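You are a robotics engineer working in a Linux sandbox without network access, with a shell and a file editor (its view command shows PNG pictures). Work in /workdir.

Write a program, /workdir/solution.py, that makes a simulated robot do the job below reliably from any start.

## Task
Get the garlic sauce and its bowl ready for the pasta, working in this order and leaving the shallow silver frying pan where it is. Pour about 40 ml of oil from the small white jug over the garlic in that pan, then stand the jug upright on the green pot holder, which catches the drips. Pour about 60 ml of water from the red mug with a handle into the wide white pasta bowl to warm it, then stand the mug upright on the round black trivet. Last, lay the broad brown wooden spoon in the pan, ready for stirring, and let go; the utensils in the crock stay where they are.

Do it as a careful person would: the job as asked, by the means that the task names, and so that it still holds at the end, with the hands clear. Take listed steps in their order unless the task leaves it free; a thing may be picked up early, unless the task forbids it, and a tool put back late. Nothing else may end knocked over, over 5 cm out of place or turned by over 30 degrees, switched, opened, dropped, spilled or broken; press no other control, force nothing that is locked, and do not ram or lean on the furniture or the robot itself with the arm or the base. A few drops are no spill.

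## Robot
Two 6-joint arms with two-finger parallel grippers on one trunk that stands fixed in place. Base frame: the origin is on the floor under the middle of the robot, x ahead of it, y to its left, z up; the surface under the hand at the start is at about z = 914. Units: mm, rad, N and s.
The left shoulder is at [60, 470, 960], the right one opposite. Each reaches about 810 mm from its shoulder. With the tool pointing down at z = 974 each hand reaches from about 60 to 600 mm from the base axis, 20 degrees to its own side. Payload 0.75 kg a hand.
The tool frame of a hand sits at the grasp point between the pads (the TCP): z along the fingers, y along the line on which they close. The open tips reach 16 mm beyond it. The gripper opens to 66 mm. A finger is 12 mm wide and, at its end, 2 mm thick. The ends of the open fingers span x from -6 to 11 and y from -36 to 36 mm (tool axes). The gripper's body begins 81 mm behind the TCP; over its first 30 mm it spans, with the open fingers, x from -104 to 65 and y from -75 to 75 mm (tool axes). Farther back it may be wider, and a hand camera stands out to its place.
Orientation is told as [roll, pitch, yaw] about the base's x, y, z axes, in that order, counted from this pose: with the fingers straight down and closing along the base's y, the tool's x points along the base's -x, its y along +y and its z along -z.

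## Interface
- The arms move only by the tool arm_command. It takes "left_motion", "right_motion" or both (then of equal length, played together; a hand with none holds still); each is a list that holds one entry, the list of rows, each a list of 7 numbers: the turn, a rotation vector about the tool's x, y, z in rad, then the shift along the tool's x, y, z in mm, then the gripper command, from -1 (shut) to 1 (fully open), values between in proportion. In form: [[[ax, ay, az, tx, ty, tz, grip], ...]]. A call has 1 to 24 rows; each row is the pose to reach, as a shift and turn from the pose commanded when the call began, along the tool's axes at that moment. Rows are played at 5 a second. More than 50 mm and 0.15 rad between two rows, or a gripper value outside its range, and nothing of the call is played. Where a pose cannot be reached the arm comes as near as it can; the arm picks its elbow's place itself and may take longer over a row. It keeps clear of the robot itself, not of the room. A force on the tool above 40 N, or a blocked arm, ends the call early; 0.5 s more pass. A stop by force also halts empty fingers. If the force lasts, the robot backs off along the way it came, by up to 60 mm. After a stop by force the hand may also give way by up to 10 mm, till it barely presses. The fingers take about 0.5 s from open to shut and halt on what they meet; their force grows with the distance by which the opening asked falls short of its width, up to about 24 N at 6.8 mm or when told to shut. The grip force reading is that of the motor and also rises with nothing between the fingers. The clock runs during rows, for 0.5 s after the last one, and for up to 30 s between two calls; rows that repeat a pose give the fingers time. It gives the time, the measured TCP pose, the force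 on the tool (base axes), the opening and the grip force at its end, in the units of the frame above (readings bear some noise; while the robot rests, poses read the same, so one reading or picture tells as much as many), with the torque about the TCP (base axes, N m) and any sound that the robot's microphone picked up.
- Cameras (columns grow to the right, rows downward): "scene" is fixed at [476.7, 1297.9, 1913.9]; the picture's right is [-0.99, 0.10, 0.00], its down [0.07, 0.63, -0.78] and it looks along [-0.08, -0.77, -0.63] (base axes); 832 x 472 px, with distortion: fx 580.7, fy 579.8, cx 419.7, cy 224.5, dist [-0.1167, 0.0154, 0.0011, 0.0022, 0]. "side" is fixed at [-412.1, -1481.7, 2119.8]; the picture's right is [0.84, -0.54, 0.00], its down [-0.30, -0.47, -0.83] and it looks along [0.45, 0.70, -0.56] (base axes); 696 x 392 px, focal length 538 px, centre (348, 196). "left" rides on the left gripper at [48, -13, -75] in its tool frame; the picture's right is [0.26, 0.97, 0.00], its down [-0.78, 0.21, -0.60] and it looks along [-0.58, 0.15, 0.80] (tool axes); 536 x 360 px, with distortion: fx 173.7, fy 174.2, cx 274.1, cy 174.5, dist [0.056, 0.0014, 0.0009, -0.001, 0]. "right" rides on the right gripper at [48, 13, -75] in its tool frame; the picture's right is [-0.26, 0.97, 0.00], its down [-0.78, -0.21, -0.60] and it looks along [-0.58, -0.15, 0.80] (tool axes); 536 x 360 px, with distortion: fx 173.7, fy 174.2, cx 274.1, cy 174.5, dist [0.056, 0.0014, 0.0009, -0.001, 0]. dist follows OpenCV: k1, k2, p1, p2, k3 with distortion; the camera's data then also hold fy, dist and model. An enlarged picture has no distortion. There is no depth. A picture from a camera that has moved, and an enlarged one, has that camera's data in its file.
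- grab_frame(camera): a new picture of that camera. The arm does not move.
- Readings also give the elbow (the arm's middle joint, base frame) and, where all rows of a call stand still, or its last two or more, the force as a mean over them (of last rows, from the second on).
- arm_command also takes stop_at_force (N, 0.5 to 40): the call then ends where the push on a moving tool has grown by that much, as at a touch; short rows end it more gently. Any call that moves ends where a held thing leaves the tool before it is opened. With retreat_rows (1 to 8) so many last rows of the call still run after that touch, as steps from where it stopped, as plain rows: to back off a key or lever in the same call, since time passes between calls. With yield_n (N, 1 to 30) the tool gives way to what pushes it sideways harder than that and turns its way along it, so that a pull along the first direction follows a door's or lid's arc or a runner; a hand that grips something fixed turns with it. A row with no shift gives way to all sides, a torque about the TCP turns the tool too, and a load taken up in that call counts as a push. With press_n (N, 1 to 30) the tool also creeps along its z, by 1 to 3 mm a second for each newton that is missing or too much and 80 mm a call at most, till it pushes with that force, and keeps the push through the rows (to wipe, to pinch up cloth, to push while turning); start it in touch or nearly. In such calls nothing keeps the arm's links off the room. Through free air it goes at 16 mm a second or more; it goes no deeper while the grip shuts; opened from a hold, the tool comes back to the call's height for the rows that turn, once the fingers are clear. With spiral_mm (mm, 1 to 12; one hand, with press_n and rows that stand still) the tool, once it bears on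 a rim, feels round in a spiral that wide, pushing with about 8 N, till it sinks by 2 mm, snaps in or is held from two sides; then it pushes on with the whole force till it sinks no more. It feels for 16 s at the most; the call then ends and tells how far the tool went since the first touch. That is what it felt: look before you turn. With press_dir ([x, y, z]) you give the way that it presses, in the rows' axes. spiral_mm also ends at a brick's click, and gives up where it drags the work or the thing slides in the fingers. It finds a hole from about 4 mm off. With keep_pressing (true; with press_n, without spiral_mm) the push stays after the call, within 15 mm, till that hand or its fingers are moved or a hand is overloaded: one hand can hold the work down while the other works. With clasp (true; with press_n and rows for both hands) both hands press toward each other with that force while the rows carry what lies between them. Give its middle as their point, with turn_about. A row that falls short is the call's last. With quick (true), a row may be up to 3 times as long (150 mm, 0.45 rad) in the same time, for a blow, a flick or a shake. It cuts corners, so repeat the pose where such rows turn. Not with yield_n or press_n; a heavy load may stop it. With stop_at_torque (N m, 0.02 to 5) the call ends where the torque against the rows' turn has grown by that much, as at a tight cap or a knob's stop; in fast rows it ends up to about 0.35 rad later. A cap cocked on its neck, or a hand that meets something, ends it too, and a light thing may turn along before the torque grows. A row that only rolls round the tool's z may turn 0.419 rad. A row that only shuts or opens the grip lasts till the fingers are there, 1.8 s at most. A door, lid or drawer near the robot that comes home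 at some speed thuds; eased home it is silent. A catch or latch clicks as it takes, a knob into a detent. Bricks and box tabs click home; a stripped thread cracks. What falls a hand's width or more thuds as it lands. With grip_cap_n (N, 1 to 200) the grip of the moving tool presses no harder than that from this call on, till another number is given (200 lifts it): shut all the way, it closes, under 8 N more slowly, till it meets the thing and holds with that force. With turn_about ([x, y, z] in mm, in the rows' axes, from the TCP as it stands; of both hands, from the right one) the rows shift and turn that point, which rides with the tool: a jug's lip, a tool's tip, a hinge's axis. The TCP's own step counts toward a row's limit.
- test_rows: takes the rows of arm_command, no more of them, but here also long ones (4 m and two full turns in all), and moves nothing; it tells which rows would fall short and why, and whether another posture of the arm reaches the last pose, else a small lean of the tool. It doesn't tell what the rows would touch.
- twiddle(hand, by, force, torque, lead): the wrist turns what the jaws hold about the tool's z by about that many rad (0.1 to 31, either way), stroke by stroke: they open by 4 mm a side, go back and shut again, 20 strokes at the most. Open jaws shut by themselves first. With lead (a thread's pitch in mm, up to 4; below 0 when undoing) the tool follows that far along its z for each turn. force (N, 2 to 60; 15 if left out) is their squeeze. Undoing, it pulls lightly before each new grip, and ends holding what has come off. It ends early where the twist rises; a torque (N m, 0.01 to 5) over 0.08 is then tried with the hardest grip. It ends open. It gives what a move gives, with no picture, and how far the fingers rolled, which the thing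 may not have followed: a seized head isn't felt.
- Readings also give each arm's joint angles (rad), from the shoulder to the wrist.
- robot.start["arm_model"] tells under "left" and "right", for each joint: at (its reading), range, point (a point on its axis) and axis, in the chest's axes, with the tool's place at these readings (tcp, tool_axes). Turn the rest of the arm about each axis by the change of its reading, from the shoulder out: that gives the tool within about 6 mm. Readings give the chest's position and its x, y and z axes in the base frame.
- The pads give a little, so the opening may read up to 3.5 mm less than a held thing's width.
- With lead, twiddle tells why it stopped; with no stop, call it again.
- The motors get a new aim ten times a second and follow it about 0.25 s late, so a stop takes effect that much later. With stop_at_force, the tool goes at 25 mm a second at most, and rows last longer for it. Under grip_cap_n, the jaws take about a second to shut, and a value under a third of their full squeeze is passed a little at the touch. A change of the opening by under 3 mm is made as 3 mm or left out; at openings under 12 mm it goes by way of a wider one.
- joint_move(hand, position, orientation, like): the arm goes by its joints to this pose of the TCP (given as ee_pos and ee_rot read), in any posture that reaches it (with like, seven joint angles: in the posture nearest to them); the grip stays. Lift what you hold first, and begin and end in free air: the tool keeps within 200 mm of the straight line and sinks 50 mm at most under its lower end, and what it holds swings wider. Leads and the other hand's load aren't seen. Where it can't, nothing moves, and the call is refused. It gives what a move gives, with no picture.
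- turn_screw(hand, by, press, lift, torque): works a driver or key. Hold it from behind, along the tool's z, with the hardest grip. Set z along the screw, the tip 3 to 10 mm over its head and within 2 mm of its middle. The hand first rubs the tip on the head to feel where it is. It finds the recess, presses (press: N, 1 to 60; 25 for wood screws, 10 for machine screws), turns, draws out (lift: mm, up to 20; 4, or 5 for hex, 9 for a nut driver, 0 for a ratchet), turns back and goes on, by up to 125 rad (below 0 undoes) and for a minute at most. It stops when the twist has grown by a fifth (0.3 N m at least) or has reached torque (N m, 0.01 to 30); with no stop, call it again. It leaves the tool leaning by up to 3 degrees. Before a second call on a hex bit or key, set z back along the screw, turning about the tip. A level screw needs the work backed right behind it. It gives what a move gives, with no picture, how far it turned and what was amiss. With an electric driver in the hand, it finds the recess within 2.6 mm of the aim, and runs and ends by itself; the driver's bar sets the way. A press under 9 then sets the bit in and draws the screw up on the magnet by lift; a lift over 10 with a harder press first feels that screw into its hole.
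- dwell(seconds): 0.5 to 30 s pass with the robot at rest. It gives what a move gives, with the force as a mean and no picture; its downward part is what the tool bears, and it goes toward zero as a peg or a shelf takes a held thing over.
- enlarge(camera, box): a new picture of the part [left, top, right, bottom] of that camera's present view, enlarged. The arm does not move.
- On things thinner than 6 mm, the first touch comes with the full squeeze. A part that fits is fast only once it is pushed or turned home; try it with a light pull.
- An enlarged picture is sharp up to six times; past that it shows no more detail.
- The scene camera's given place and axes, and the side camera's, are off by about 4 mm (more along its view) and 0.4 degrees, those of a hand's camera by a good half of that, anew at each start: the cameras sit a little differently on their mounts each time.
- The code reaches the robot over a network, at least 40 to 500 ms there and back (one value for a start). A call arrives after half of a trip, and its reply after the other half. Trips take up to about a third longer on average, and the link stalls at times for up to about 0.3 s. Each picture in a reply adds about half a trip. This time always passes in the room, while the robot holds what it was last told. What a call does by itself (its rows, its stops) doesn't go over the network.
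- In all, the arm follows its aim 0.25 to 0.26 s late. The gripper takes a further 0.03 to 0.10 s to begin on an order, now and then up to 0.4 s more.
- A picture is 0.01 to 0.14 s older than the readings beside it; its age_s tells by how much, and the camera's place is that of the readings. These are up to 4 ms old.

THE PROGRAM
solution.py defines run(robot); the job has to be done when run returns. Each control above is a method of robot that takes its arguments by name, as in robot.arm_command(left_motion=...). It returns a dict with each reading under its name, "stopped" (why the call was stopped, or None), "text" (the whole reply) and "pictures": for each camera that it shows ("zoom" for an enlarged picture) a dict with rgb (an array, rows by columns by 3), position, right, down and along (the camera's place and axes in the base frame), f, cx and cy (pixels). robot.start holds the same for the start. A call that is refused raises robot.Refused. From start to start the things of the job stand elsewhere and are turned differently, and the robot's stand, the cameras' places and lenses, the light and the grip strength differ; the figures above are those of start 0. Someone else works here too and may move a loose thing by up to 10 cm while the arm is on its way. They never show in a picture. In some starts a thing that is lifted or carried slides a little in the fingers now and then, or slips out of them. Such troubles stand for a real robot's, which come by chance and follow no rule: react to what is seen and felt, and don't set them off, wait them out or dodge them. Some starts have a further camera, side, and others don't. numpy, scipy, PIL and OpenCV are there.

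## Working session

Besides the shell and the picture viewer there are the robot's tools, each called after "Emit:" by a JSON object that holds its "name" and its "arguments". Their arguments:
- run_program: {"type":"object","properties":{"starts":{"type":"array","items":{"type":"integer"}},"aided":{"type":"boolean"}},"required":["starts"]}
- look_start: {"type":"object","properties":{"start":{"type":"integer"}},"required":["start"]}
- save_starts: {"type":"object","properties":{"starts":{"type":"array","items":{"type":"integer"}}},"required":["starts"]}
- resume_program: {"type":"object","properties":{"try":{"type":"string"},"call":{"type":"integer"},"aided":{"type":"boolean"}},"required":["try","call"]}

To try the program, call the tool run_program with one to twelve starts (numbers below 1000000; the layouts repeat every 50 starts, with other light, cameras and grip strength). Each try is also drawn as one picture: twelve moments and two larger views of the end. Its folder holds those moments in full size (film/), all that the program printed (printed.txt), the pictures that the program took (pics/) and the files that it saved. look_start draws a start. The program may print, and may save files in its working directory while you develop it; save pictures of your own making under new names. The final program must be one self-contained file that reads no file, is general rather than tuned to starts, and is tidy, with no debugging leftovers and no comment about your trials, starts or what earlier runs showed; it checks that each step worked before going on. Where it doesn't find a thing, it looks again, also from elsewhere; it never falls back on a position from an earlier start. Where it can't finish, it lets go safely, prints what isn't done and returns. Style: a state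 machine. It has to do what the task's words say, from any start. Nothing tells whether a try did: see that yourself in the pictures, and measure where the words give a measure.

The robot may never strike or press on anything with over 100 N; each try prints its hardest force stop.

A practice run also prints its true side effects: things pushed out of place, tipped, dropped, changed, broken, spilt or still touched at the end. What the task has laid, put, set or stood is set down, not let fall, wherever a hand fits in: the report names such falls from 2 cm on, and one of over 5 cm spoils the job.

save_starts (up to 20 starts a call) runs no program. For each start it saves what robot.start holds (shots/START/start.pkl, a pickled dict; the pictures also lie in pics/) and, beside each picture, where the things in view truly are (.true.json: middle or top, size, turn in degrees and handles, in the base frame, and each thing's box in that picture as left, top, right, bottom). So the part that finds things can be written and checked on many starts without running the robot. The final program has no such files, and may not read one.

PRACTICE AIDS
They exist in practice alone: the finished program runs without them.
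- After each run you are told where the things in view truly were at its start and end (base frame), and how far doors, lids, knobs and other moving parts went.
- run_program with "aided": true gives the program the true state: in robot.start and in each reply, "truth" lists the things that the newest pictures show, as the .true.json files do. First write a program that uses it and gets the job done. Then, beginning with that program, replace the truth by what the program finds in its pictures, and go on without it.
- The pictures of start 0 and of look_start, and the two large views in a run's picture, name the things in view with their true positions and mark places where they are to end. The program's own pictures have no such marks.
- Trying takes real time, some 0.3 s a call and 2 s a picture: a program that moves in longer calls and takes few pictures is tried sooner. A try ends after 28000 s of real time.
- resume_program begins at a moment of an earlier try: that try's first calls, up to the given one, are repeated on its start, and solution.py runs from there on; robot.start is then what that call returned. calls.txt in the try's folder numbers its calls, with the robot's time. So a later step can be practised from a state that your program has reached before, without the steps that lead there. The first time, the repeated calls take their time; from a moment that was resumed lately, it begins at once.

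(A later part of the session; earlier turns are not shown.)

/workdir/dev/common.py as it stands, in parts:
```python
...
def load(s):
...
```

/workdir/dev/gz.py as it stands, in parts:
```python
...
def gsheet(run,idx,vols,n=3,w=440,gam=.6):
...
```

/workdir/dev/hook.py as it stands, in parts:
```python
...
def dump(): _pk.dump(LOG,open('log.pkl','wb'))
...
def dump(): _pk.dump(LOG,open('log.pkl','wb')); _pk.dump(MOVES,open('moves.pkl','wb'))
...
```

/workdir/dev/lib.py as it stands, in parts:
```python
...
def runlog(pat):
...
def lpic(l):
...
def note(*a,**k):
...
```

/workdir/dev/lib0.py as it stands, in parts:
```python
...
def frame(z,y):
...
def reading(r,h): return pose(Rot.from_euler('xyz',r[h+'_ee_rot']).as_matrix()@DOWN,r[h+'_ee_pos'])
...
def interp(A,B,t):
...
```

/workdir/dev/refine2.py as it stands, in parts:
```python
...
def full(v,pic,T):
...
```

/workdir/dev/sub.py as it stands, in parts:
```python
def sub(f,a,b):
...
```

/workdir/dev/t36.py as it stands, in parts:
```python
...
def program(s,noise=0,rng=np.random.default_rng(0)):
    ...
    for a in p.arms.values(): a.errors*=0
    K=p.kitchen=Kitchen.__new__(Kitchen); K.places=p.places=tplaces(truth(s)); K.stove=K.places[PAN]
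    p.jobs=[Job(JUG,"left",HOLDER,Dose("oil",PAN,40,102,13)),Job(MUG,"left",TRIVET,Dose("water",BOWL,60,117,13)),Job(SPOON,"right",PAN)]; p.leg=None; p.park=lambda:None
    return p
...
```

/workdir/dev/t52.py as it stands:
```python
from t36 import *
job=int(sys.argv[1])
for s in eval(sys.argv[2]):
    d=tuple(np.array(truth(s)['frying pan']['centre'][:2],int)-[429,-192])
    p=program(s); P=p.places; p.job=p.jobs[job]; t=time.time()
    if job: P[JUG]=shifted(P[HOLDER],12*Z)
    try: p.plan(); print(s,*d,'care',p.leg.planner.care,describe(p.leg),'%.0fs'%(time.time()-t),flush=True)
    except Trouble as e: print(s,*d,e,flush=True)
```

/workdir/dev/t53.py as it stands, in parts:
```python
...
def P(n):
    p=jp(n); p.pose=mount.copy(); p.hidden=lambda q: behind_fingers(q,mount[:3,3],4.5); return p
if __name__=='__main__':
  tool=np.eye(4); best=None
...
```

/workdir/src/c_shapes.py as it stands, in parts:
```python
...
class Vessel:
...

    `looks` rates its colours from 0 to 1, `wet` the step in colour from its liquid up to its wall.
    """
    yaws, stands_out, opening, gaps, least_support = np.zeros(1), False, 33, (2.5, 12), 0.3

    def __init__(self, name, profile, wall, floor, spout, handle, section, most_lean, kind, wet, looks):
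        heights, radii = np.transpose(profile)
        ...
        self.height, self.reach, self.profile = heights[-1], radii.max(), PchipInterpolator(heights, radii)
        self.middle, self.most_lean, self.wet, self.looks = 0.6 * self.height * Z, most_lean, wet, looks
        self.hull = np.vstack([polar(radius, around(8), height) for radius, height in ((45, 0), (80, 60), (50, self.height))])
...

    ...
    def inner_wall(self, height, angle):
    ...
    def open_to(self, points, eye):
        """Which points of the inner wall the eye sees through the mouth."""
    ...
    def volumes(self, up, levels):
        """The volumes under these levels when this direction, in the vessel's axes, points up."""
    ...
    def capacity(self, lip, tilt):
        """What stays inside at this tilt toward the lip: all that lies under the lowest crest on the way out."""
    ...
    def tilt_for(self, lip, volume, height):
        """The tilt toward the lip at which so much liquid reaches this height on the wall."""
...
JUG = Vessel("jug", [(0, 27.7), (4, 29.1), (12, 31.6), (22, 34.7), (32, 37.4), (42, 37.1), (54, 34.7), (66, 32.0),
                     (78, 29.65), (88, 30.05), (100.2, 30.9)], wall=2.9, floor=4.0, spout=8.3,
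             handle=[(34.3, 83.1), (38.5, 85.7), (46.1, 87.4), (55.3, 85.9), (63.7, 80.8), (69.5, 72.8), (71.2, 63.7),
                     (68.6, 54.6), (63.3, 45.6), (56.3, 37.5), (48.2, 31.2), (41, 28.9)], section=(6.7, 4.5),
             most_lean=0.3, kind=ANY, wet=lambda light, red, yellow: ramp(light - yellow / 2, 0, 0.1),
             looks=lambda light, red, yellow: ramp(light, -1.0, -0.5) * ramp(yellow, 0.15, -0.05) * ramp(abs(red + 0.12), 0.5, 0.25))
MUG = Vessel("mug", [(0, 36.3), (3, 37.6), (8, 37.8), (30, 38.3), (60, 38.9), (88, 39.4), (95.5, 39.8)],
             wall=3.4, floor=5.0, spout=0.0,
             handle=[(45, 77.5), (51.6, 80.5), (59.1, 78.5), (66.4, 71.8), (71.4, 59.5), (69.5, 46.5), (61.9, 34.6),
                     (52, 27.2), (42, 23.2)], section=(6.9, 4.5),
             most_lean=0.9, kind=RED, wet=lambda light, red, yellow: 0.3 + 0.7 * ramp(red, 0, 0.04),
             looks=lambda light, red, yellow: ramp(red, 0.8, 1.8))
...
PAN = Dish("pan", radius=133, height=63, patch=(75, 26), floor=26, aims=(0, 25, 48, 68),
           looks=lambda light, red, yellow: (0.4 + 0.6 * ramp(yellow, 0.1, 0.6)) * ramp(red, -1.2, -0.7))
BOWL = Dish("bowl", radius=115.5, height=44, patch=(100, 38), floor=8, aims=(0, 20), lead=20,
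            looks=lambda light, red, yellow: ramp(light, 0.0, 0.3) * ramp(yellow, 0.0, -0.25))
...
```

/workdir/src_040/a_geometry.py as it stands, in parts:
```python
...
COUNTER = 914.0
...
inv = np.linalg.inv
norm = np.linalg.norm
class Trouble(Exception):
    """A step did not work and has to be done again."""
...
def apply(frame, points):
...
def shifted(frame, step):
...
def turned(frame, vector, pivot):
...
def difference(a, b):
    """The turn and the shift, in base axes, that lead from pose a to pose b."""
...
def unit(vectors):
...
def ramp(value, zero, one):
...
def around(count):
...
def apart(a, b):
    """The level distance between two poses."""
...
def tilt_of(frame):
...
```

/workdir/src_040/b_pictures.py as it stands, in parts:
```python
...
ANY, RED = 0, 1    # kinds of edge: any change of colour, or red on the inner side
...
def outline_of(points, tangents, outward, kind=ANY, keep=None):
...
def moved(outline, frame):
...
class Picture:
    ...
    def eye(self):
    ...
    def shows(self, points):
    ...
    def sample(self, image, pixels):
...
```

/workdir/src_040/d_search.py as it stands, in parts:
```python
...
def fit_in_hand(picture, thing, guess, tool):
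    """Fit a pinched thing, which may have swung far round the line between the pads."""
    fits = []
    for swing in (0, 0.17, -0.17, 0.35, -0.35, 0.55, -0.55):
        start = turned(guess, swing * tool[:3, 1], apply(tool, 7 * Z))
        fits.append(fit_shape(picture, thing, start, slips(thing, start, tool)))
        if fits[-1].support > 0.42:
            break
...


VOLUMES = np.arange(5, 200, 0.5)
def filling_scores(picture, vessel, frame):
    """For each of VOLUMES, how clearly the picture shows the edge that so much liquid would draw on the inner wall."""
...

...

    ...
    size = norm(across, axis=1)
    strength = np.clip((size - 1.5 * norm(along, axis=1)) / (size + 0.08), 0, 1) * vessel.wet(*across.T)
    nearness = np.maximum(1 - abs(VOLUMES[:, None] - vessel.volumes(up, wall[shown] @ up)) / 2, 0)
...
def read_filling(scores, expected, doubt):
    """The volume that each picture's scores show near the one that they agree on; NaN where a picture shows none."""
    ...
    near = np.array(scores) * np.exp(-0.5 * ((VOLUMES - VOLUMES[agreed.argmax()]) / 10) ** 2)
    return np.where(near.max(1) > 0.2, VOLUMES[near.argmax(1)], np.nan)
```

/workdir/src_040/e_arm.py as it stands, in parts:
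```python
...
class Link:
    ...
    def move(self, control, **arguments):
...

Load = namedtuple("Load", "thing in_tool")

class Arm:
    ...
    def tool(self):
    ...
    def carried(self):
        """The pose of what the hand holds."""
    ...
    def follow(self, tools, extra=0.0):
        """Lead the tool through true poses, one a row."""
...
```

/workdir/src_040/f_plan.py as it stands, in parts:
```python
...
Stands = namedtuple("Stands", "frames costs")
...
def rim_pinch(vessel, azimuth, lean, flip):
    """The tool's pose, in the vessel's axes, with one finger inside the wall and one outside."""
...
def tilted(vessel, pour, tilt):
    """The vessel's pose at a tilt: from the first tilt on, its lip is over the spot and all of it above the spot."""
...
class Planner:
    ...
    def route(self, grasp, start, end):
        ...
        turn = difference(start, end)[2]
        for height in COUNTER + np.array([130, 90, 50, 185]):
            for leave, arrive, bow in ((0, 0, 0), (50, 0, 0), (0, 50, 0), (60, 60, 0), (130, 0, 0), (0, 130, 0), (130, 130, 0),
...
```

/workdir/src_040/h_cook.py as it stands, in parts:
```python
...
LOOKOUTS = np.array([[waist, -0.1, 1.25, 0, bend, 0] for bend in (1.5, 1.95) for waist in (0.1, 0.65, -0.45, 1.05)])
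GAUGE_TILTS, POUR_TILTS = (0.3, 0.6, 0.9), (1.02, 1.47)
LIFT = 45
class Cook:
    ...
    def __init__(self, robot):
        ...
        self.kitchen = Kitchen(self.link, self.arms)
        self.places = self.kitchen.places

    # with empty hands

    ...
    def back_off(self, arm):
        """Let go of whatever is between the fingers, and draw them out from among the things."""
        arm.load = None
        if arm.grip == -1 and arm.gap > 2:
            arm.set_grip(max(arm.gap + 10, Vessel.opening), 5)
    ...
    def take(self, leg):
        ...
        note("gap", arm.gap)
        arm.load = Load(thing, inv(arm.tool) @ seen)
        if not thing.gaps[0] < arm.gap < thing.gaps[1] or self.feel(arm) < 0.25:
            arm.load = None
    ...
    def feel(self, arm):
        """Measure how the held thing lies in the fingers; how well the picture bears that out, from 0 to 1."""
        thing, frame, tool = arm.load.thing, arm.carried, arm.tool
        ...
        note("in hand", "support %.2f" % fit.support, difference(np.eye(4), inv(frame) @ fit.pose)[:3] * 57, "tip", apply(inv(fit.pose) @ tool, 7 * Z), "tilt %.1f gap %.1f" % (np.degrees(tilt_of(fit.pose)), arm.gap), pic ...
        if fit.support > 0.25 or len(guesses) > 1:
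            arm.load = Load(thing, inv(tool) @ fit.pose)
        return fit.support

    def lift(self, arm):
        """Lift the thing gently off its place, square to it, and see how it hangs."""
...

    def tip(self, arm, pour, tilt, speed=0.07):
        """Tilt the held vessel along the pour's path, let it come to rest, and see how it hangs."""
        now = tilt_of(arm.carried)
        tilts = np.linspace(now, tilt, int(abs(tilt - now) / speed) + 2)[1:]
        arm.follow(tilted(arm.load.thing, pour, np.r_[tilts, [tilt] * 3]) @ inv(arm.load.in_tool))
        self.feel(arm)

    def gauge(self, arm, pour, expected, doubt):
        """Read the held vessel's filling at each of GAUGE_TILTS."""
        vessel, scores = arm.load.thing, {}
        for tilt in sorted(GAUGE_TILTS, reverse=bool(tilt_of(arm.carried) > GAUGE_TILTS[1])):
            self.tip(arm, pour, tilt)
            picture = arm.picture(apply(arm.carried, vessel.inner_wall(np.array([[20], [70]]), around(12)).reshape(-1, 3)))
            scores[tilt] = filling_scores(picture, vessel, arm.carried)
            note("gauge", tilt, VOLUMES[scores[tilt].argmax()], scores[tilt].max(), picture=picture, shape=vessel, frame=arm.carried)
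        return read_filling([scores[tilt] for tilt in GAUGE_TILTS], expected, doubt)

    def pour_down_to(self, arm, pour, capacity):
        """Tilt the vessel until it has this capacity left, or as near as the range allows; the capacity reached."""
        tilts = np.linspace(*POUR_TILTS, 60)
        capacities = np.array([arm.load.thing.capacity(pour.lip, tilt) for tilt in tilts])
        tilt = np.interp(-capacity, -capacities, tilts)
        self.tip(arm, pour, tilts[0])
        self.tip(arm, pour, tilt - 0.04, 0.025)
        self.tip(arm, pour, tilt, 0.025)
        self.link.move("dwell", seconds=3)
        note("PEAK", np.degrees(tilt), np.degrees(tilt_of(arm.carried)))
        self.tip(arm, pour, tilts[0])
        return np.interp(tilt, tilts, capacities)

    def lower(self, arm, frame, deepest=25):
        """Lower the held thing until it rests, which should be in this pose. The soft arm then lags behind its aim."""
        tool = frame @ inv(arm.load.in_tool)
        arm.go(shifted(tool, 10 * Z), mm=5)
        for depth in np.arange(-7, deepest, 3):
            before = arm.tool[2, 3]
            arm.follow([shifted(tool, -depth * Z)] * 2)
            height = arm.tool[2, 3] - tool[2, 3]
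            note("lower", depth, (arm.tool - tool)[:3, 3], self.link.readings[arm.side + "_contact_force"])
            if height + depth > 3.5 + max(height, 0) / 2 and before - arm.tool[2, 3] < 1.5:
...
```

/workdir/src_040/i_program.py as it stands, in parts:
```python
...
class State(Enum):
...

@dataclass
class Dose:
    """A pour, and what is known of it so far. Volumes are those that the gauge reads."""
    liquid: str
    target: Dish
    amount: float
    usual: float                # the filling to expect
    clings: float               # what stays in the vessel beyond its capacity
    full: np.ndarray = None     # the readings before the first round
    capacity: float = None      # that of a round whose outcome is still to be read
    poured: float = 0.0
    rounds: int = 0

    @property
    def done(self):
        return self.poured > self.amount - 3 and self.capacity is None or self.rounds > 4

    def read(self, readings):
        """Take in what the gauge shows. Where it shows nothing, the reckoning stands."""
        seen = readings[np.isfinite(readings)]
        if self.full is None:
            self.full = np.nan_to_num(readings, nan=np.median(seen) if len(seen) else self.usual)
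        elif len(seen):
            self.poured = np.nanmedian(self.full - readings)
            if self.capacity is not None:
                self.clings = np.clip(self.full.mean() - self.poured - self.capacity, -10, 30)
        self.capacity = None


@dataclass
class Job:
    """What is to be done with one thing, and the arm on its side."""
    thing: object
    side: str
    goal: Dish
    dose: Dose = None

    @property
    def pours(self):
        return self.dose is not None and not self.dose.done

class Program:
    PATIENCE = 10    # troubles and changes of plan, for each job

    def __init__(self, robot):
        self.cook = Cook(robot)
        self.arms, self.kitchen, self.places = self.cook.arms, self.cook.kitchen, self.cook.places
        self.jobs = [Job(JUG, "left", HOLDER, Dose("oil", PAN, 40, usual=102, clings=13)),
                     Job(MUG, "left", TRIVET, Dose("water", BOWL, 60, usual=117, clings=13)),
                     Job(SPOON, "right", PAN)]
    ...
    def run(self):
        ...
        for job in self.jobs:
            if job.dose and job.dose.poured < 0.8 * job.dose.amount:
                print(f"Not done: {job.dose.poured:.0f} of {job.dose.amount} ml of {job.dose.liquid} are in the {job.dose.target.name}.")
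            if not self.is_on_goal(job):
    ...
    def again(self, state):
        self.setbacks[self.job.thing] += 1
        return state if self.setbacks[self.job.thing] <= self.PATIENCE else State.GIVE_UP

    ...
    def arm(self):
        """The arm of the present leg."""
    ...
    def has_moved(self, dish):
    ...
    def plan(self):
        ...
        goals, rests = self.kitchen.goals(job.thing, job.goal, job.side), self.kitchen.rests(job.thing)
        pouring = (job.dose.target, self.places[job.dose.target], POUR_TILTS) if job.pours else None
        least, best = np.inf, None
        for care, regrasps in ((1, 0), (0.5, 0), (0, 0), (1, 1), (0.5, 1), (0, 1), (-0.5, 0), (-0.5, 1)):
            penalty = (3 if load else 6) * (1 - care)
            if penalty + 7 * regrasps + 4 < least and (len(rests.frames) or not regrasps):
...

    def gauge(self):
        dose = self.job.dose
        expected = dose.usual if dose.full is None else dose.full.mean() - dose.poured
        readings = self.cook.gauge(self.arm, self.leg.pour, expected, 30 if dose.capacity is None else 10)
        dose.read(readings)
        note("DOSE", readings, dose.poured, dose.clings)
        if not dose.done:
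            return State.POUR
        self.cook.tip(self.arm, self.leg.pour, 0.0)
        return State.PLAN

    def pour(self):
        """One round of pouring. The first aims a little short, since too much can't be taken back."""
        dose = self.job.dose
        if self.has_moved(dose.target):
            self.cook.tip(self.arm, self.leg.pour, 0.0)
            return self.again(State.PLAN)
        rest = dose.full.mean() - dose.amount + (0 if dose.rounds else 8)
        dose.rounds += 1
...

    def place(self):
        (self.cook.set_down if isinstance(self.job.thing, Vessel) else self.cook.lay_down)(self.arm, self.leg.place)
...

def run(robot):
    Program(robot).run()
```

```bash
cd /workdir/dev; export OMP_NUM_THREADS=1; python3 - <<'E'
from sub import sub
# shapes
sub('c_shapes.py','''    `looks` rates its colours from 0 to 1, `wet` the step in colour from its liquid up to its wall.
''','''    `looks` rates its colours from 0 to 1, `wet` the step in colour from its liquid up to its wall.
    `marks` are the heights on the wall at which the liquid's edge is read.
''')
sub('c_shapes.py','section, most_lean, kind, wet, looks):','section, most_lean, marks, kind, wet, looks):')
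sub('c_shapes.py','self.middle, self.most_lean, self.wet, self.looks = 0.6 * self.height * Z, most_lean, wet, looks','self.middle, self.most_lean, self.marks, self.wet, self.looks = 0.6 * self.height * Z, most_lean, marks, wet, looks')
sub('c_shapes.py','most_lean=0.3, kind=ANY,','most_lean=0.3, marks=(55, 70, 84), kind=ANY,')
sub('c_shapes.py','most_lean=0.9, kind=RED,','most_lean=0.9, marks=(44, 57, 70), kind=RED,')
# fit in hand
sub('d_search.py','''    """Fit a pinched thing, which may have swung far round the line between the pads."""
    fits = []
    for swing in (0, 0.17, -0.17, 0.35, -0.35, 0.55, -0.55):
        start = turned(guess, swing * tool[:3, 1], apply(tool, 7 * Z))
''','''    """Fit a pinched thing, which may have slid along the fingers or swung far round the line between the pads."""
    fits, inward = [], np.sign(apply(inv(tool) @ guess, thing.middle)[1])
    for slide, swing in sorted(product((0, 12, 24), (0, 0.17, -0.17, 0.35, -0.35, 0.55, -0.55)), key=lambda g: g[0] / 50 + abs(g[1])):
        start = turned(shifted(guess, slide * tool[:3, 2]), tool[:3, :3] @ (slide / 120 * inward, swing, 0), apply(tool, 7 * Z))
''')
sub('e_arm.py','Load = namedtuple("Load", "thing in_tool")','Load = namedtuple("Load", "thing in_tool firm")')
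sub('f_plan.py','for height in COUNTER + np.array([130, 90, 50, 185]):','for height in COUNTER + np.array([0, 130] if apart(start, end) < 30 else [130, 90, 50, 185]):')
# skills
sub('h_cook.py','GAUGE_TILTS, POUR_TILTS = (0.3, 0.6, 0.9), (1.02, 1.47)','POUR_TILTS = (1.02, 1.47)')
sub('h_cook.py','''        self.places = self.kitchen.places
''','''        self.places = self.kitchen.places
        self.tipped = None    # the pour along whose path the held vessel is tilted
''')
sub('h_cook.py','''        arm.load = None
        if arm.grip == -1''','''        arm.load, self.tipped = None, None
        if arm.grip == -1''')
sub('h_cook.py','''        arm.load = Load(thing, inv(arm.tool) @ seen)
        if not thing.gaps[0] < arm.gap < thing.gaps[1] or self.feel(arm) < 0.25:''','''        arm.load = Load(thing, inv(arm.tool) @ seen, False)
        if not thing.gaps[0] < arm.gap < thing.gaps[1] or not self.feel(arm):''')
sub('h_cook.py','''how well the picture bears that out, from 0 to 1."""''','''whether the picture shows a firm hold."""''')
sub('h_cook.py','''        if fit.support > 0.25 or len(guesses) > 1:
            arm.load = Load(thing, inv(tool) @ fit.pose)
        return fit.support
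''','''        in_tool = inv(tool) @ fit.pose if fit.support > 0.27 or len(guesses) > 1 else arm.load.in_tool
        by_the_brim = isinstance(thing, Vessel) and apply(inv(in_tool), 16 * Z)[2] > thing.height - 14
        arm.load = Load(thing, in_tool, fit.support > 0.3 and not by_the_brim)
        return arm.load.firm
''')
s=open('/workdir/src/h_cook.py').read()
a=s.index('    def tip('); b=s.index('    def lower(')
s=s[:a]+'''    def tip(self, arm, pour, tilt, speed=0.07):
        """Tilt the held vessel along the pour's path, let it come to rest, and see how it hangs."""
        if tilt and not arm.load.firm:
            raise Trouble(f"the {arm.load.thing.name} has slid in the fingers")
        now, self.tipped = tilt_of(arm.carried), pour
        tilts = np.linspace(now, tilt, int(abs(tilt - now) / speed) + 2)[1:]
        arm.follow(tilted(arm.load.thing, pour, np.r_[tilts, [tilt] * 3]) @ inv(arm.load.in_tool))
        self.tipped = pour if tilt else None
        self.feel(arm)

    def steady(self, arm):
        """Bring the held thing level and clear of what is under it."""
        self.feel(arm)
        if self.tipped:
            self.tip(arm, self.tipped, 0.0)
        elif arm.load.firm and arm.carried[2, 3] < COUNTER + (40 if isinstance(arm.load.thing, Vessel) else 75):
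            self.lift(arm)

    def gauge(self, arm, pour, expected, doubt):
        """Read the held vessel's filling at the tilts that bring the liquid's edge to each of its marks."""
        vessel, volume, scores = arm.load.thing, expected, []
        inside = vessel.inner_wall(np.array([[30], [vessel.height]]), around(12)).reshape(-1, 3)
        for mark in vessel.marks:
            self.tip(arm, pour, vessel.tilt_for(pour.lip, volume, mark))
            picture = arm.picture(apply(arm.carried, inside))
            scores.append(filling_scores(picture, vessel, arm.carried) * arm.load.firm)
            readings = read_filling(scores, expected, doubt)
            volume = np.nanmedian(np.r_[readings, volume])
            note("gauge", mark, tilt_of(arm.carried), VOLUMES[scores[-1].argmax()], scores[-1].max(), picture=picture, shape=vessel, frame=arm.carried)
        return readings

    def pour_at(self, arm, pour, tilt):
        """Ease the vessel to this tilt and let it run dry there."""
        self.tip(arm, pour, tilt - 0.04, 0.025)
        self.tip(arm, pour, tilt, 0.025)
        self.link.move("dwell", seconds=3)
        note("PEAK", np.degrees(tilt), np.degrees(tilt_of(arm.carried)))

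'''+s[b:]
open('/workdir/src/h_cook.py','w').write(s)
E
grep -n "pour_down_to\|steady\|capacity" ../src/*.py | cut -c1-160
```

```text
../src/c_shapes.py:70:    def capacity(self, lip, tilt):
../src/f_plan.py:144:        steady = abs(np.diff(joints, axis=-2)).max((-1, -2), initial=0) < stride
../src/f_plan.py:145:        margin = np.array(np.where(steady, np.minimum((slack.min(-1) - 0.08 * self.care) / 0.3, 1), -1))
../src/h_cook.py:173:    def steady(self, arm):
../src/i_program.py:25:    clings: float               # what stays in the vessel beyond its capacity
../src/i_program.py:27:    capacity: float = None      # that of a round whose outcome is still to be read
../src/i_program.py:33:        return self.poured > self.amount - 3 and self.capacity is None or self.rounds > 4
../src/i_program.py:42:            if self.capacity is not None:
../src/i_program.py:43:                self.clings = np.clip(self.full.mean() - self.poured - self.capacity, -10, 30)
../src/i_program.py:44:        self.capacity = None
../src/i_program.py:184:        readings = self.cook.gauge(self.arm, self.leg.pour, expected, 30 if dose.capacity is None else 10)
../src/i_program.py:200:        dose.capacity = self.cook.pour_down_to(self.arm, self.leg.pour, rest - dose.clings)
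../src/i_program.py:201:        dose.poured = dose.full.mean() - dose.capacity - dose.clings
../src/i_program.py:214:            self.steady()
../src/i_program.py:226:                self.steady()
../src/i_program.py:241:    def steady(self):
```

```bash
cd /workdir/dev; export OMP_NUM_THREADS=1; python3 - <<'E'
from sub import sub
sub('h_cook.py','''    def pour_at(self, arm, pour, tilt):
        """Ease the vessel to this tilt and let it run dry there."""
''','''    def pour_down_to(self, arm, pour, capacity):
        """Ease the vessel to the tilt at which it has this capacity, as far as the range allows; the capacity reached."""
        vessel, tilts = arm.load.thing, np.linspace(*POUR_TILTS, 40)
        tilt = np.interp(-capacity, [-vessel.capacity(pour.lip, tilt) for tilt in tilts], tilts)
''')
sub('h_cook.py','''np.degrees(tilt_of(arm.carried)))

''','''np.degrees(tilt_of(arm.carried)))
        return vessel.capacity(pour.lip, tilt)

''')
s=open('/workdir/src/i_program.py').read()
a=s.index('@dataclass\nclass Dose'); b=s.index('@dataclass\nclass Job')
s=s[:a]+'''@dataclass
class Dose:
    """A pour, and what is known of it so far. All but `amount` are volumes as the gauge reads them."""
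    liquid: str
    target: Dish
    amount: float
    scale: float                # ml for each unit of the gauge
    usual: float                # the filling to expect
    clings: float               # what stays in the vessel beyond its capacity
    full: np.ndarray = None     # the readings before the first round
    capacity: float = None      # that which the last round went down to, if it ran to its end
    poured: float = 0.0
    rounds: int = 0
    checked: bool = True        # whether the gauge was read after the last round

    @property
    def missing(self):
        return self.amount / self.scale - self.poured

    @property
    def left(self):
        return self.usual if self.full is None else self.full.mean() - self.poured

    @property
    def done(self):
        return self.checked and (self.missing < 3 or self.rounds > 4)

    def begin_round(self):
        """The capacity to go down to. The first round aims a little short, since too much can't be taken back."""
        self.capacity, self.checked, self.rounds = None, False, self.rounds + 1
        return self.left - self.missing - self.clings + (8 if self.rounds == 1 else 0)

    def end_round(self, capacity):
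        self.capacity, self.poured = capacity, max(self.poured, self.full.mean() - capacity - self.clings)

    def read(self, readings):
        """Take in what the gauge shows. The reckoning from the tilt counts as one more reading."""
        seen, self.checked = np.isfinite(readings), True
        if self.full is None:
            self.full = np.where(seen, readings, np.median(readings[seen]) if seen.any() else self.usual)
        elif self.capacity is not None:
            differences = (self.full - readings)[seen]
            self.poured = np.median([*differences[abs(differences - self.poured) < 22], self.poured])
            self.clings = self.left - self.capacity
        elif seen.any() and self.rounds:
            self.poured = max(self.poured, np.median((self.full - readings)[seen]))


'''+s[b:]
a=s.index('    def gauge('); b=s.index('    def place(')
s=s[:a]+'''    def gauge(self):
        dose = self.job.dose
        readings = self.cook.gauge(self.arm, self.leg.pour, dose.left, 30 if dose.capacity is None else 10)
        dose.read(readings)
        note("DOSE", readings, dose.poured, dose.clings)
        if not dose.done:
            return State.POUR
        self.cook.tip(self.arm, self.leg.pour, 0.0)
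        return State.PLAN

    def pour(self):
        dose = self.job.dose
        if self.has_moved(dose.target):
            raise Trouble(f"the {dose.target.name} has been moved")
        dose.end_round(self.cook.pour_down_to(self.arm, self.leg.pour, dose.begin_round()))
        return State.GAUGE

'''+s[b:]
a=s.index('    def steady('); b=s.index('def run(robot)')
s=s[:a].rstrip()+'\n\n\n'+s[b:]
s=s.replace('self.steady()\n            return','self.cook.steady(self.arm)\n            return').replace('self.steady()','self.cook.steady(arm)')
open('/workdir/src/i_program.py','w').write(s)
sub('i_program.py','Dose("oil", PAN, 40, usual=102, clings=13)','Dose("oil", PAN, 40, scale=0.92, usual=88, clings=4)')
sub('i_program.py','Dose("water", BOWL, 60, usual=117, clings=13)','Dose("water", BOWL, 60, scale=0.97, usual=112, clings=12)')
sub('i_program.py','''            if job.dose and job.dose.poured < 0.8 * job.dose.amount:
                print(f"Not done: {job.dose.poured:.0f} of {job.dose.amount} ml of {job.dose.liquid} are in the {job.dose.target.name}.")''','''            if job.dose and job.dose.missing > 0.2 * job.dose.amount:
                print(f"Not done: about {job.dose.missing:.0f} ml of {job.dose.liquid} are missing in the {job.dose.target.name}.")''')
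sub('i_program.py','''        return state if self.setbacks[self.job.thing] <= self.PATIENCE else State.GIVE_UP''','''        in_time = self.cook.link.readings["t"] < self.TIME
        return state if self.setbacks[self.job.thing] <= self.PATIENCE and in_time else State.GIVE_UP''')
sub('i_program.py','''    PATIENCE = 10    # troubles and changes of plan, for each job
''','''    PATIENCE = 10    # troubles and changes of plan, for each job
    TIME = 1100      # seconds, after which nothing is tried again
''')
sub('i_program.py','''if job.pours else None
''','''if job.pours else None
        if load and not load.firm:    # put it down at once, to take it anew
            goals, pouring = Stands(np.concatenate([self.places[job.thing][None], goals.frames]), np.r_[0, goals.costs + 2]), None
''')
s=open('/workdir/dev/t36.py').read()
s=s.replace('Dose("oil",PAN,40,102,13)','Dose("oil",PAN,40,.92,88,4)').replace('Dose("water",BOWL,60,117,13)','Dose("water",BOWL,60,.97,112,12)'); open('/workdir/dev/t36.py','w').write(s)
E
./mk.sh none.py; cat none.py; python3 - <<'E'
from lib import *
for pat in ('038*','039*','040*','041*','042*'):
  for d in sorted(glob.glob('/workdir/runs/'+pat)):
    v=[l.split() for l in open(d+'/notes.txt') if 'in hand' in l]; s=np.array([float(x[5]) for x in v]); print(d[14:],len(s),np.percentile(s,[0,10,50]))
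E
```

```text
038_start0 3 [0.45 0.45 0.47]
038_start3 3 [0.5  0.51 0.54]
038_start8 3 [0.39 0.39 0.41]
039_start3 55 [0.29 0.35 0.44]
040_start5 53 [0.31 0.35 0.42]
040_start9 46 [0.38 0.42 0.45]
041_start3 21 [0.45 0.46 0.49]
042_start1 21 [0.34 0.36 0.39]
042_start12 21 [0.43 0.44 0.48]
042_start16 6 [0.21 0.21 0.22]
042_start18 22 [0.38 0.41 0.43]
042_start5 21 [0.36 0.37 0.37]
042_start9 21 [0.43 0.44 0.47]
```

```bash
cd /workdir/dev; export OMP_NUM_THREADS=1; python3 - <<'E'
from sub import sub
sub('d_search.py','if fits[-1].support > 0.42:','if fits[-1].support > (0.42 if slide or swing else 0.35):')
sub('h_cook.py','''        in_tool = inv(tool) @ fit.pose if fit.support > 0.27 or len(guesses) > 1 else arm.load.in_tool
''','''        shown = fit.support > 0.26
        in_tool = inv(tool) @ fit.pose if shown or len(guesses) > 1 else arm.load.in_tool
''')
sub('h_cook.py','fit.support > 0.3 and not by_the_brim','shown and not by_the_brim')
E
./mk.sh none.py; cat > t55.py <<'E'
from t53 import *
tool=np.eye(4); g=inv(rim_pinch(JUG,np.radians(-60),.15,1))
for _ in range(3): f=fit_in_hand(P(40),JUG,g,tool); g=f.pose; print(f.support,apply(inv(g),16*Z))
for n in (43,47,50,53,57):
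    t=time.time(); f=fit_in_hand(P(n),JUG,g,tool); print(n,'%.2f %.1fs'%(f.support,time.time()-t),apply(inv(f.pose),16*Z),difference(g,f.pose)[:3]*57)
print([ (round(l,2),apply(rim_pinch(MUG,0,l,0),16*Z)[2].round(1)) for l in (0,.3,.45,.6,.75,.9,-.9)])
E
python3 t55.py
```

```text
0.344559784698193 [ 10.39 -24.4   70.35]
0.3534794309880815 [ 10.61 -24.34  70.51]
0.3437908496732026 [ 10.3  -24.42  70.2 ]
43 0.23 2.2s [ 13.98 -20.3   81.87] [ -6.47 -20.8    6.51]
47 0.28 2.1s [ 10.54 -20.5   94.39] [-10.42  -7.52  10.46]
50 0.29 2.2s [ 11.7  -20.85  94.53] [-8.86 -8.22 10.29]
53 0.33 2.3s [ 12.1  -21.    95.01] [-7.12 -6.73 10.96]
57 0.30 2.2s [ 11.8  -21.63  92.98] [-8.92 -1.83  9.15]
[(0, np.float64(60.5)), (0.3, np.float64(67.7)), (0.45, np.float64(71.3)), (0.6, np.float64(74.7)), (0.75, np.float64(78.0)), (0.9, np.float64(81.2)), (-0.9, np.float64(76.2))]
```

```bash
cd /workdir/dev; export OMP_NUM_THREADS=1; sed -i 's/thing.height - 14/thing.height - 11/' ../src/h_cook.py; ./mk.sh none.py; (python3 t52.py 1 "range(0,20)" > o52a.txt &  python3 t52.py 1 "range(20,40)" > o52b.txt; wait); cat o52a.txt o52b.txt | awk '{print $1,$2,$3,$5,$6,$8,$10,"|",$NF, ($4=="no"?"NONE":"")}' | column -c 170
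```

```text
bash: column: command not found
```

Emit:
{"name": "run_program", "arguments": {"starts": [3], "aided": true}}

```text
start 3: the program ran to its end; ended at 358 s after 241 calls; force stops 0; side effects: none; picture: runs/043_start3/film.png
truly, at the start (base frame, mm): milk jug middle [357.0, 157.0, 964.0], turned -165.0 degrees; frying pan middle [429.0, -192.0, 978.0], turned -118.0 degrees; pot holder middle [410.0, 330.0, 920.0], turned -90.0 degrees; mug middle [535.0, 180.0, 961.0], turned -178.0 degrees; pasta bowl middle [408.0, 608.0, 936.0], turned -95.0 degrees; trivet middle [610.0, 330.0, 923.0], turned -90.0 degrees; wooden spoon middle [588.0, -494.0, 943.0], turned -90.0 degrees; burner grate middle [472.0, -538.0, 922.0], turned -90.0 degrees; front right burner knob middle [303.0, -519.0, 838.0], turned to 0.0 degrees (shut 0.0, open 165.0); back right burner knob middle [303.0, -619.0, 838.0], turned to 0.0 degrees (shut 0.0, open 165.0); oven knob middle [303.0, -317.0, 838.0], turned to 0.0 degrees (shut 0.0, open 265.0); stock pot lid middle [699.0, -538.0, 1094.0], turned 0.0 degrees; back left burner knob middle [303.0, -15.0, 838.0], turned to 0.0 degrees (shut 0.0, open 165.0); stock pot middle [699.0, -538.0, 1003.0], turned 0.0 degrees
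truly, at the end (base frame, mm): milk jug middle [400.0, 308.0, 975.0], turned -59.0 degrees; frying pan middle [429.0, -193.0, 978.0], turned -118.0 degrees; pot holder middle [410.0, 330.0, 920.0], turned -90.0 degrees; mug middle [591.0, 320.0, 979.0], turned -164.0 degrees; pasta bowl middle [408.0, 608.0, 936.0], turned -94.0 degrees; trivet middle [610.0, 330.0, 923.0], turned -90.0 degrees; wooden spoon middle [513.0, -164.0, 972.0], turned -60.0 degrees
truly, parts that move: front right burner knob turns from 0 (shut) to 165 (open) degrees: 0 at the start, 0 to 0 on the way, 0 at the end; back right burner knob turns from 0 (shut) to 165 (open) degrees: 0 at the start, 0 to 0 on the way, 0 at the end; oven knob turns from 0 (shut) to 265 (open) degrees: 0 at the start, 0 to 0 on the way, 0 at the end; back left burner knob turns from 0 (shut) to 165 (open) degrees: 0 at the start, 0 to 0 on the way, 0 at the end; front left burner knob turns from 0 (shut) to 165 (open) degrees: 0 at the start, 0 to 0 on the way, 0 at the end
```

```bash
cd /workdir; cat dev/o52a.txt dev/o52b.txt | awk '{printf "%s(%s,%s) c%s %s az%s l%s %s; ",$1,$2,$3,$5,$6,$8,$10,($4=="no"?"NONE":"")}'; echo; cat > dev/ss.sh <<'E'
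#!/bin/sh
# very short summary of runs
for d in /workdir/runs/$1*; do echo "== $d $(tail -1 $d/calls.txt | cut -d' ' -f2)s"; grep -e DOSE $d/notes.txt | cut -c15- | sed 's/  */ /g' | awk '{$NF=sprintf("%.0f",$NF); $(NF-1)=sprintf("%.0f",$(NF-1)); printf "%s; ",$0}'; echo; cut -c1-150 $d/printed.txt | head -${2:-8}; done
E
chmod +x dev/ss.sh; dev/ss.sh 043
```

```text
0(-50,-50) c1 left az94 l0.45 ; 1(-50,0) c1 left az-65 l0.30 ; 2(150,-50) c0 left az57 l0.90 ; 3(0,0) c1 left az71 l0.45 ; 4(0,50) c1 left az109 l0.45 ; 5(0,0) c1 left az124 l0.45 ; 6(0,0) c1 left az-56 l0.45 ; 7(0,0) c1 left az-101 l0.45 ; 8(0,50) c1 left az-71 l0.60 ; 9(-50,50) c1 left az70 l0.30 ; 10(-50,0) c1 left az-65 l0.30 ; 11(0,50) c1 left az-71 l0.60 ; 12(50,50) c1 left az86 l0.60 ; 13(0,50) c1 left az-65 l0.30 ; 14(0,0) c1 left az79 l0.45 ; 15(0,0) c1 left az-71 l0.45 ; 16(-50,-50) c1 left az-110 l0.30 ; 17(-50,0) c1 left az40 l0.30 ; 18(0,0) c1 left az-116 l0.60 ; 19(0,0) c1 left az124 l0.45 ; 20(0,50) c1 left az110 l0.30 ; 21(50,50) c1 left az-94 l0.60 ; 22(0,50) c1 left az94 l0.45 ; 23(0,0) c1 left az-101 l0.60 ; 24(50,-150) c0.5 left az94 l0.75 ; 25(0,-100) c1 left az-109 l0.75 ; 26(-50,-50) c1 left az-116 l0.45 ; 27(0,0) c1 left az124 l0.60 ; 28(0,0) c1 left az109 l0.45 ; 29(0,0) c1 left az34 l0.45 ; 30(100,-100) c1 left az147 l0.90 ; 31(-50,50) c1 left az115 l0.30 ; 32(0,0) c1 left az-56 l0.60 ; 33(-50,-50) c1 left az109 l0.45 ; 34(50,50) c1 left az-86 l0.75 ; 35(-50,0) c1 left az-85 l0.30 ; 36(0,0) c1 left az-94 l0.45 ; 37(0,50) c1 left az125 l0.30 ; 38(0,0) c1 left az56 l0.60 ; 39(50,0) c1 left az-78 l0.90 ; 
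== /workdir/runs/043_start3 357.6s
[91. nan nan] 0 4; [nan 61. nan] 33 7; [nan nan nan] 43 7; [111. 109. 109.5] 0 12; [56.5 56.5 nan] 54 12; [49.5 48.5 nan] 62 12; 
```

View /workdir/runs/043_start3/film.png

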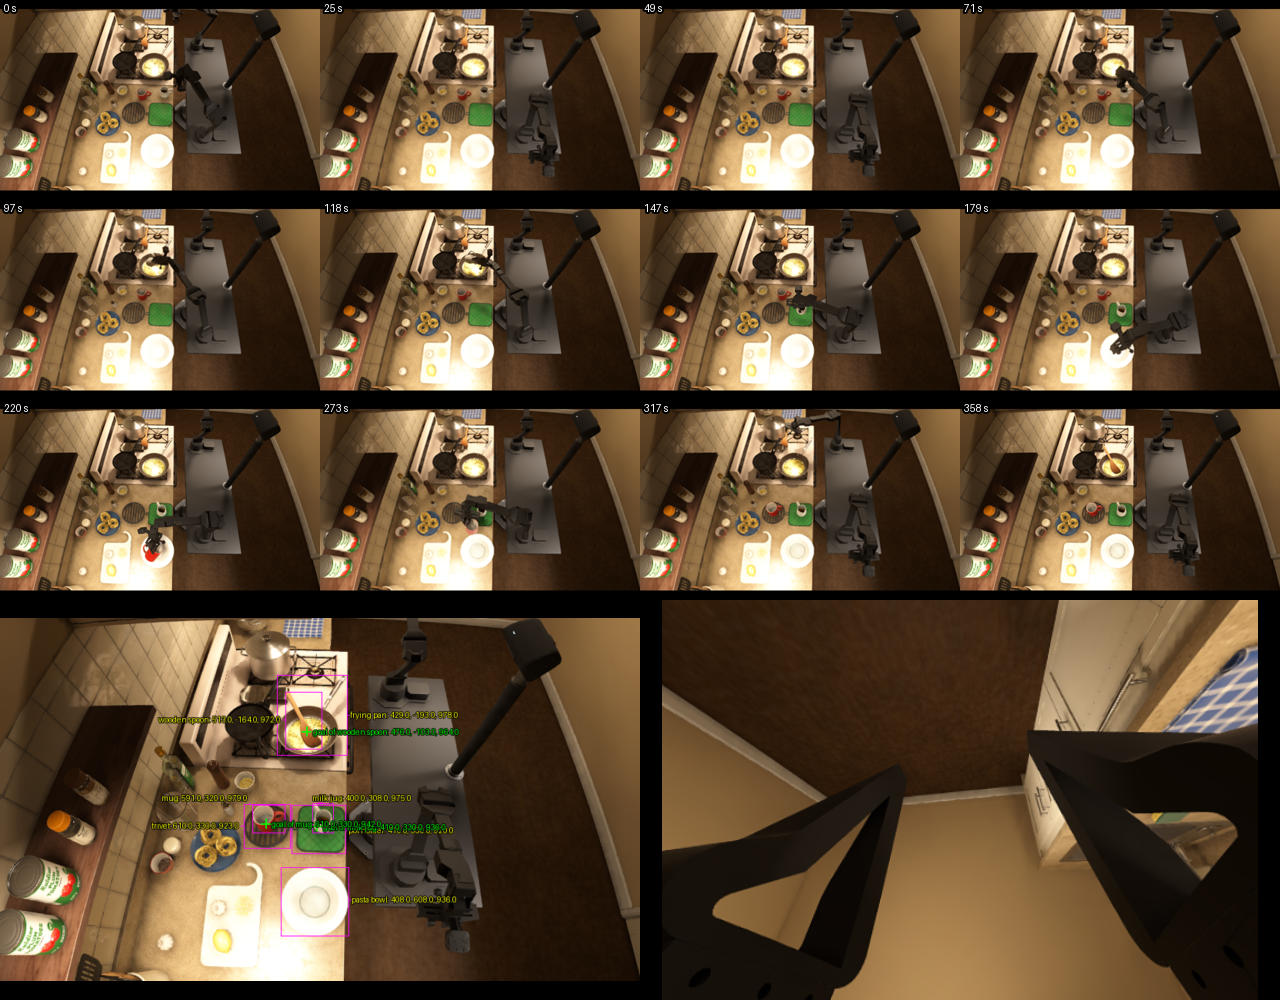

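```bash
cd /workdir/dev; export OMP_NUM_THREADS=1; grep ' gauge ' ../runs/043*/notes.txt | cut -c10- | head -9 | tr '\n' ';'; python3 - <<'E'
from gz import *
L=runlog('043*'); idx=[i for i,l in enumerate(L) if l.get('note')=='gauge'][:6]
gsheet(L,idx,[91,89,84,60,58,55],n=3,w=480)
E
```

```text
gauge 55 0.591 91.0 0.267 #26;gauge 70 0.916 91.0 0.185 #28;gauge 84 1.095 81.5 0.185 #30;gauge 55 0.811 65.5 0.162 #37;gauge 70 1.128 61.5 0.305 #39;gauge 84 1.247 52.0 0.212 #41;gauge 55 0.885 53.5 0.15 #48;gauge 70 1.176 49.5 0.162 #50;gauge 84 1.296 47.0 0.154 #52;
```

View /workdir/viz/a.png

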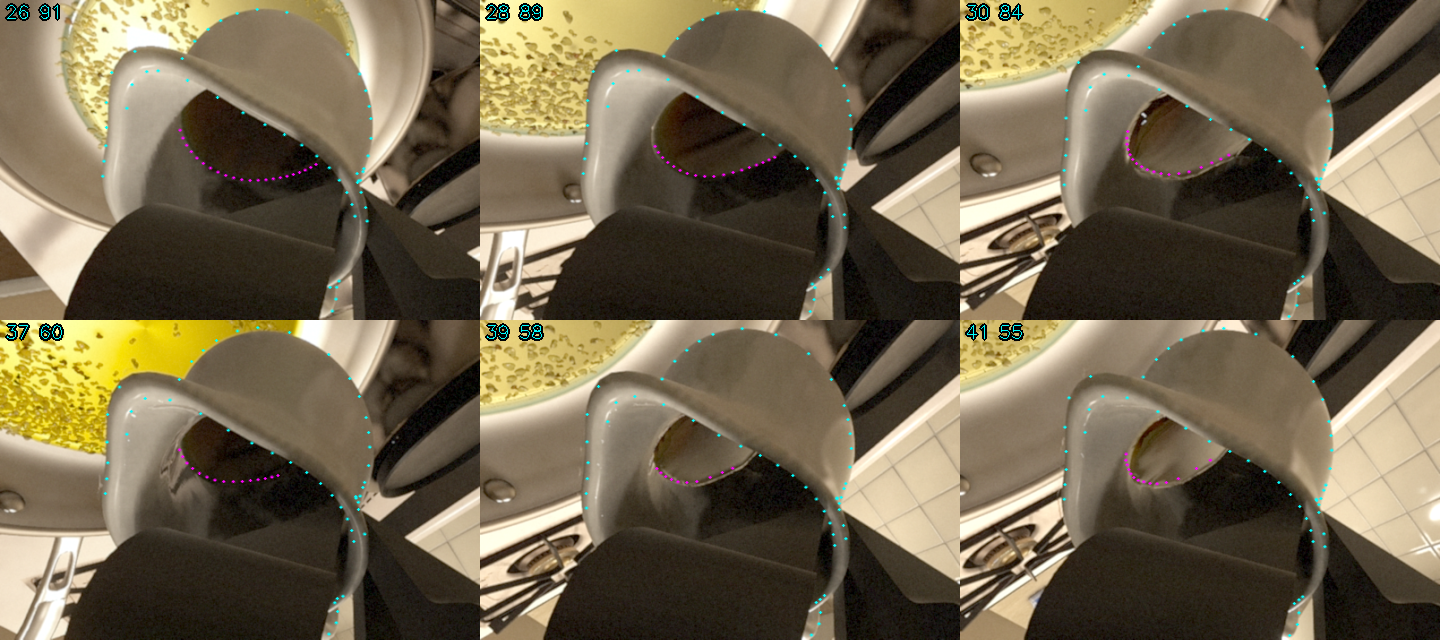

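```bash
cd /workdir/dev; export OMP_NUM_THREADS=1; cat > t56.py <<'E'
from lib import *
import os
REF={'041_start3':(90,42),'042_start1':(80,34),'042_start5':(95,44),'042_start9':(82,28),'042_start12':(89,39),'042_start18':(94,42),'043_start3':(89,59,50),'039_start3':(91,59,50)}
def raw(picture,vessel,frame):
    wall, up = vessel.inner_wall(np.arange(vessel.floor + 2, vessel.height - 4, 0.4)[:, None], around(120)), frame[2, :3]
    shown = vessel.open_to(wall[::5], apply(inv(frame), picture.eye)) & picture.shows(apply(frame, wall[::5]))
    shown = np.repeat(shown, 5, 0)[:len(wall)]
    facing = np.cross(np.gradient(wall, axis=1), np.gradient(wall, axis=0))[shown]
    level = np.cross(up, facing)
    pixels, normals = picture.normals(moved(outline_of(wall[shown], level, unit(np.cross(facing, level))), frame))
    def taps(way): return np.array([np.mean([picture.sample(picture.colour, (pixels + k * way + j * way[:, ::-1] * [1, -1])[None])[0] for j in (-3, 0, 3)],0) for k in (-6,-3,-1.5,0,1.5,3,6)])
    return taps(normals),taps(normals[:, ::-1] * [1, -1]),vessel.volumes(up, wall[shown] @ up)
if not os.path.exists('o56.pkl'):
    D=[]
    for r,ref in REF.items():
        L=[l for l in runlog(r) if l.get('note') in('sweep','gauge') and l['shape']=='jug']
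        for i,l in enumerate(L): D.append((r,i,ref[i*len(ref)//len(L)],*raw(lpic(l),JUG,l['frame'])))
    pickle.dump(D,open('o56.pkl','wb'))
D=pickle.load(open('o56.pkl','rb'))
N=[np.maximum(1 - abs(VOLUMES[:, None] - d[5]) / 2, 0).astype(np.float32) for d in D]
def ev(name,f):
    R=[]
    for d,n in zip(D,N):
        s=n@f(d[3],d[4]).astype(np.float32)/(n.sum(1)+15); ok=abs(VOLUMES-d[2])<9; far=(abs(VOLUMES-d[2])>12)&(abs(VOLUMES-d[2])<40); R.append((s[ok].max(),s[far].max()))
    R=np.array(R); print('%-28s wins %d/%d  true pct %s  false pct %s'%(name,(R[:,0]>R[:,1]).sum(),len(R),np.percentile(R[:,0],[2,10,50]),np.percentile(R[:,1],[50,90,98])))
def st(A): return (A[4]+A[5]-A[1]-A[2])/2
def base(A,B,c=.08,m=1.5):
    a=norm(st(A),axis=1); return np.clip((a-m*norm(st(B),axis=1))/(a+c),0,1)
def wet(A): return JUG.wet(*st(A).T)
if __name__=='__main__':
  for c in (.08,.04):
    for w in (0,.3,.6,1): ev('c %s w %s'%(c,w),lambda A,B: base(A,B,c)*(w+(1-w)*wet(A)))
  for c in (.08,.04):
    ev('yellow %s'%c,lambda A,B: np.clip((-st(A)[:,2]-st(A)[:,1]-1.5*abs(st(B)[:,2]+st(B)[:,1]))/(abs(st(A)[:,2]+st(A)[:,1])+c),0,1))
    ev('any*yel %s'%c,lambda A,B: base(A,B,c)*(.3+.7*ramp(-(A[6]+A[5]-A[0]-A[1])[:,1:].sum(1)/2,0,.1)))
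    ev('any*both %s'%c,lambda A,B: base(A,B,c)*(.3+.7*np.maximum(wet(A),ramp(-(A[6]+A[5]-A[0]-A[1])[:,1:].sum(1)/2,0,.1))))
E
python3 t56.py
```

```text
c 0.08 w 0                   wins 99/102  true pct [0.15 0.19 0.38]  false pct [0.17 0.36 0.47]
c 0.08 w 0.3                 wins 100/102  true pct [0.17 0.22 0.39]  false pct [0.19 0.38 0.47]
c 0.08 w 0.6                 wins 100/102  true pct [0.18 0.27 0.39]  false pct [0.21 0.39 0.47]
c 0.08 w 1                   wins 96/102  true pct [0.19 0.3  0.42]  false pct [0.25 0.42 0.47]
c 0.04 w 0                   wins 99/102  true pct [0.17 0.2  0.41]  false pct [0.19 0.39 0.5 ]
c 0.04 w 0.3                 wins 100/102  true pct [0.19 0.24 0.42]  false pct [0.21 0.4  0.5 ]
c 0.04 w 0.6                 wins 100/102  true pct [0.2  0.29 0.42]  false pct [0.23 0.42 0.5 ]
c 0.04 w 1                   wins 96/102  true pct [0.22 0.32 0.45]  false pct [0.28 0.45 0.5 ]
yellow 0.08                  wins 94/102  true pct [0.15 0.23 0.41]  false pct [0.22 0.41 0.51]
any*yel 0.08                 wins 100/102  true pct [0.17 0.25 0.4 ]  false pct [0.22 0.39 0.46]
any*both 0.08                wins 100/102  true pct [0.18 0.28 0.42]  false pct [0.23 0.4  0.47]
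yellow 0.04                  wins 93/102  true pct [0.17 0.26 0.46]  false pct [0.25 0.44 0.54]
any*yel 0.04                 wins 100/102  true pct [0.18 0.26 0.44]  false pct [0.24 0.42 0.49]
any*both 0.04                wins 100/102  true pct [0.2  0.3  0.45]  false pct [0.25 0.43 0.5 ]
```

```bash
cd /workdir/dev; export OMP_NUM_THREADS=1; python3 - <<'E'
from sub import sub
sub('c_shapes.py','wet=lambda light, red, yellow: ramp(light - yellow / 2, 0, 0.1),','wet=lambda light, red, yellow: 0.5 + 0.5 * ramp(light - yellow / 2, 0, 0.1),')
sub('d_search.py','(size + 0.08), 0, 1) * vessel','(size + 0.06), 0, 1) * vessel')
sub('d_search.py','near.max(1) > 0.2','near.max(1) > 0.17')
E
grep ' gauge ' ../runs/043*/notes.txt | cut -c10- | tail -9 | tr '\n' ';'; python3 - <<'E'
from gz import *
L=runlog('043*'); idx=[i for i,l in enumerate(L) if l.get('note')=='gauge'][9:15]
gsheet(L,idx,[111,109,109,56,56,56],n=3,w=400)
E
```

```text
gauge 44 0.258 112.5 0.361 #72;gauge 57 0.549 109.0 0.491 #74;gauge 70 0.775 109.5 0.401 #76;gauge 44 0.606 56.5 0.216 #83;gauge 57 0.856 56.5 0.296 #85;gauge 70 1.024 47.5 0.239 #87;gauge 44 0.666 49.5 0.3 #94;gauge 57 0.896 48.5 0.223 #96;gauge 70 1.074 72.5 0.196 #98;
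```

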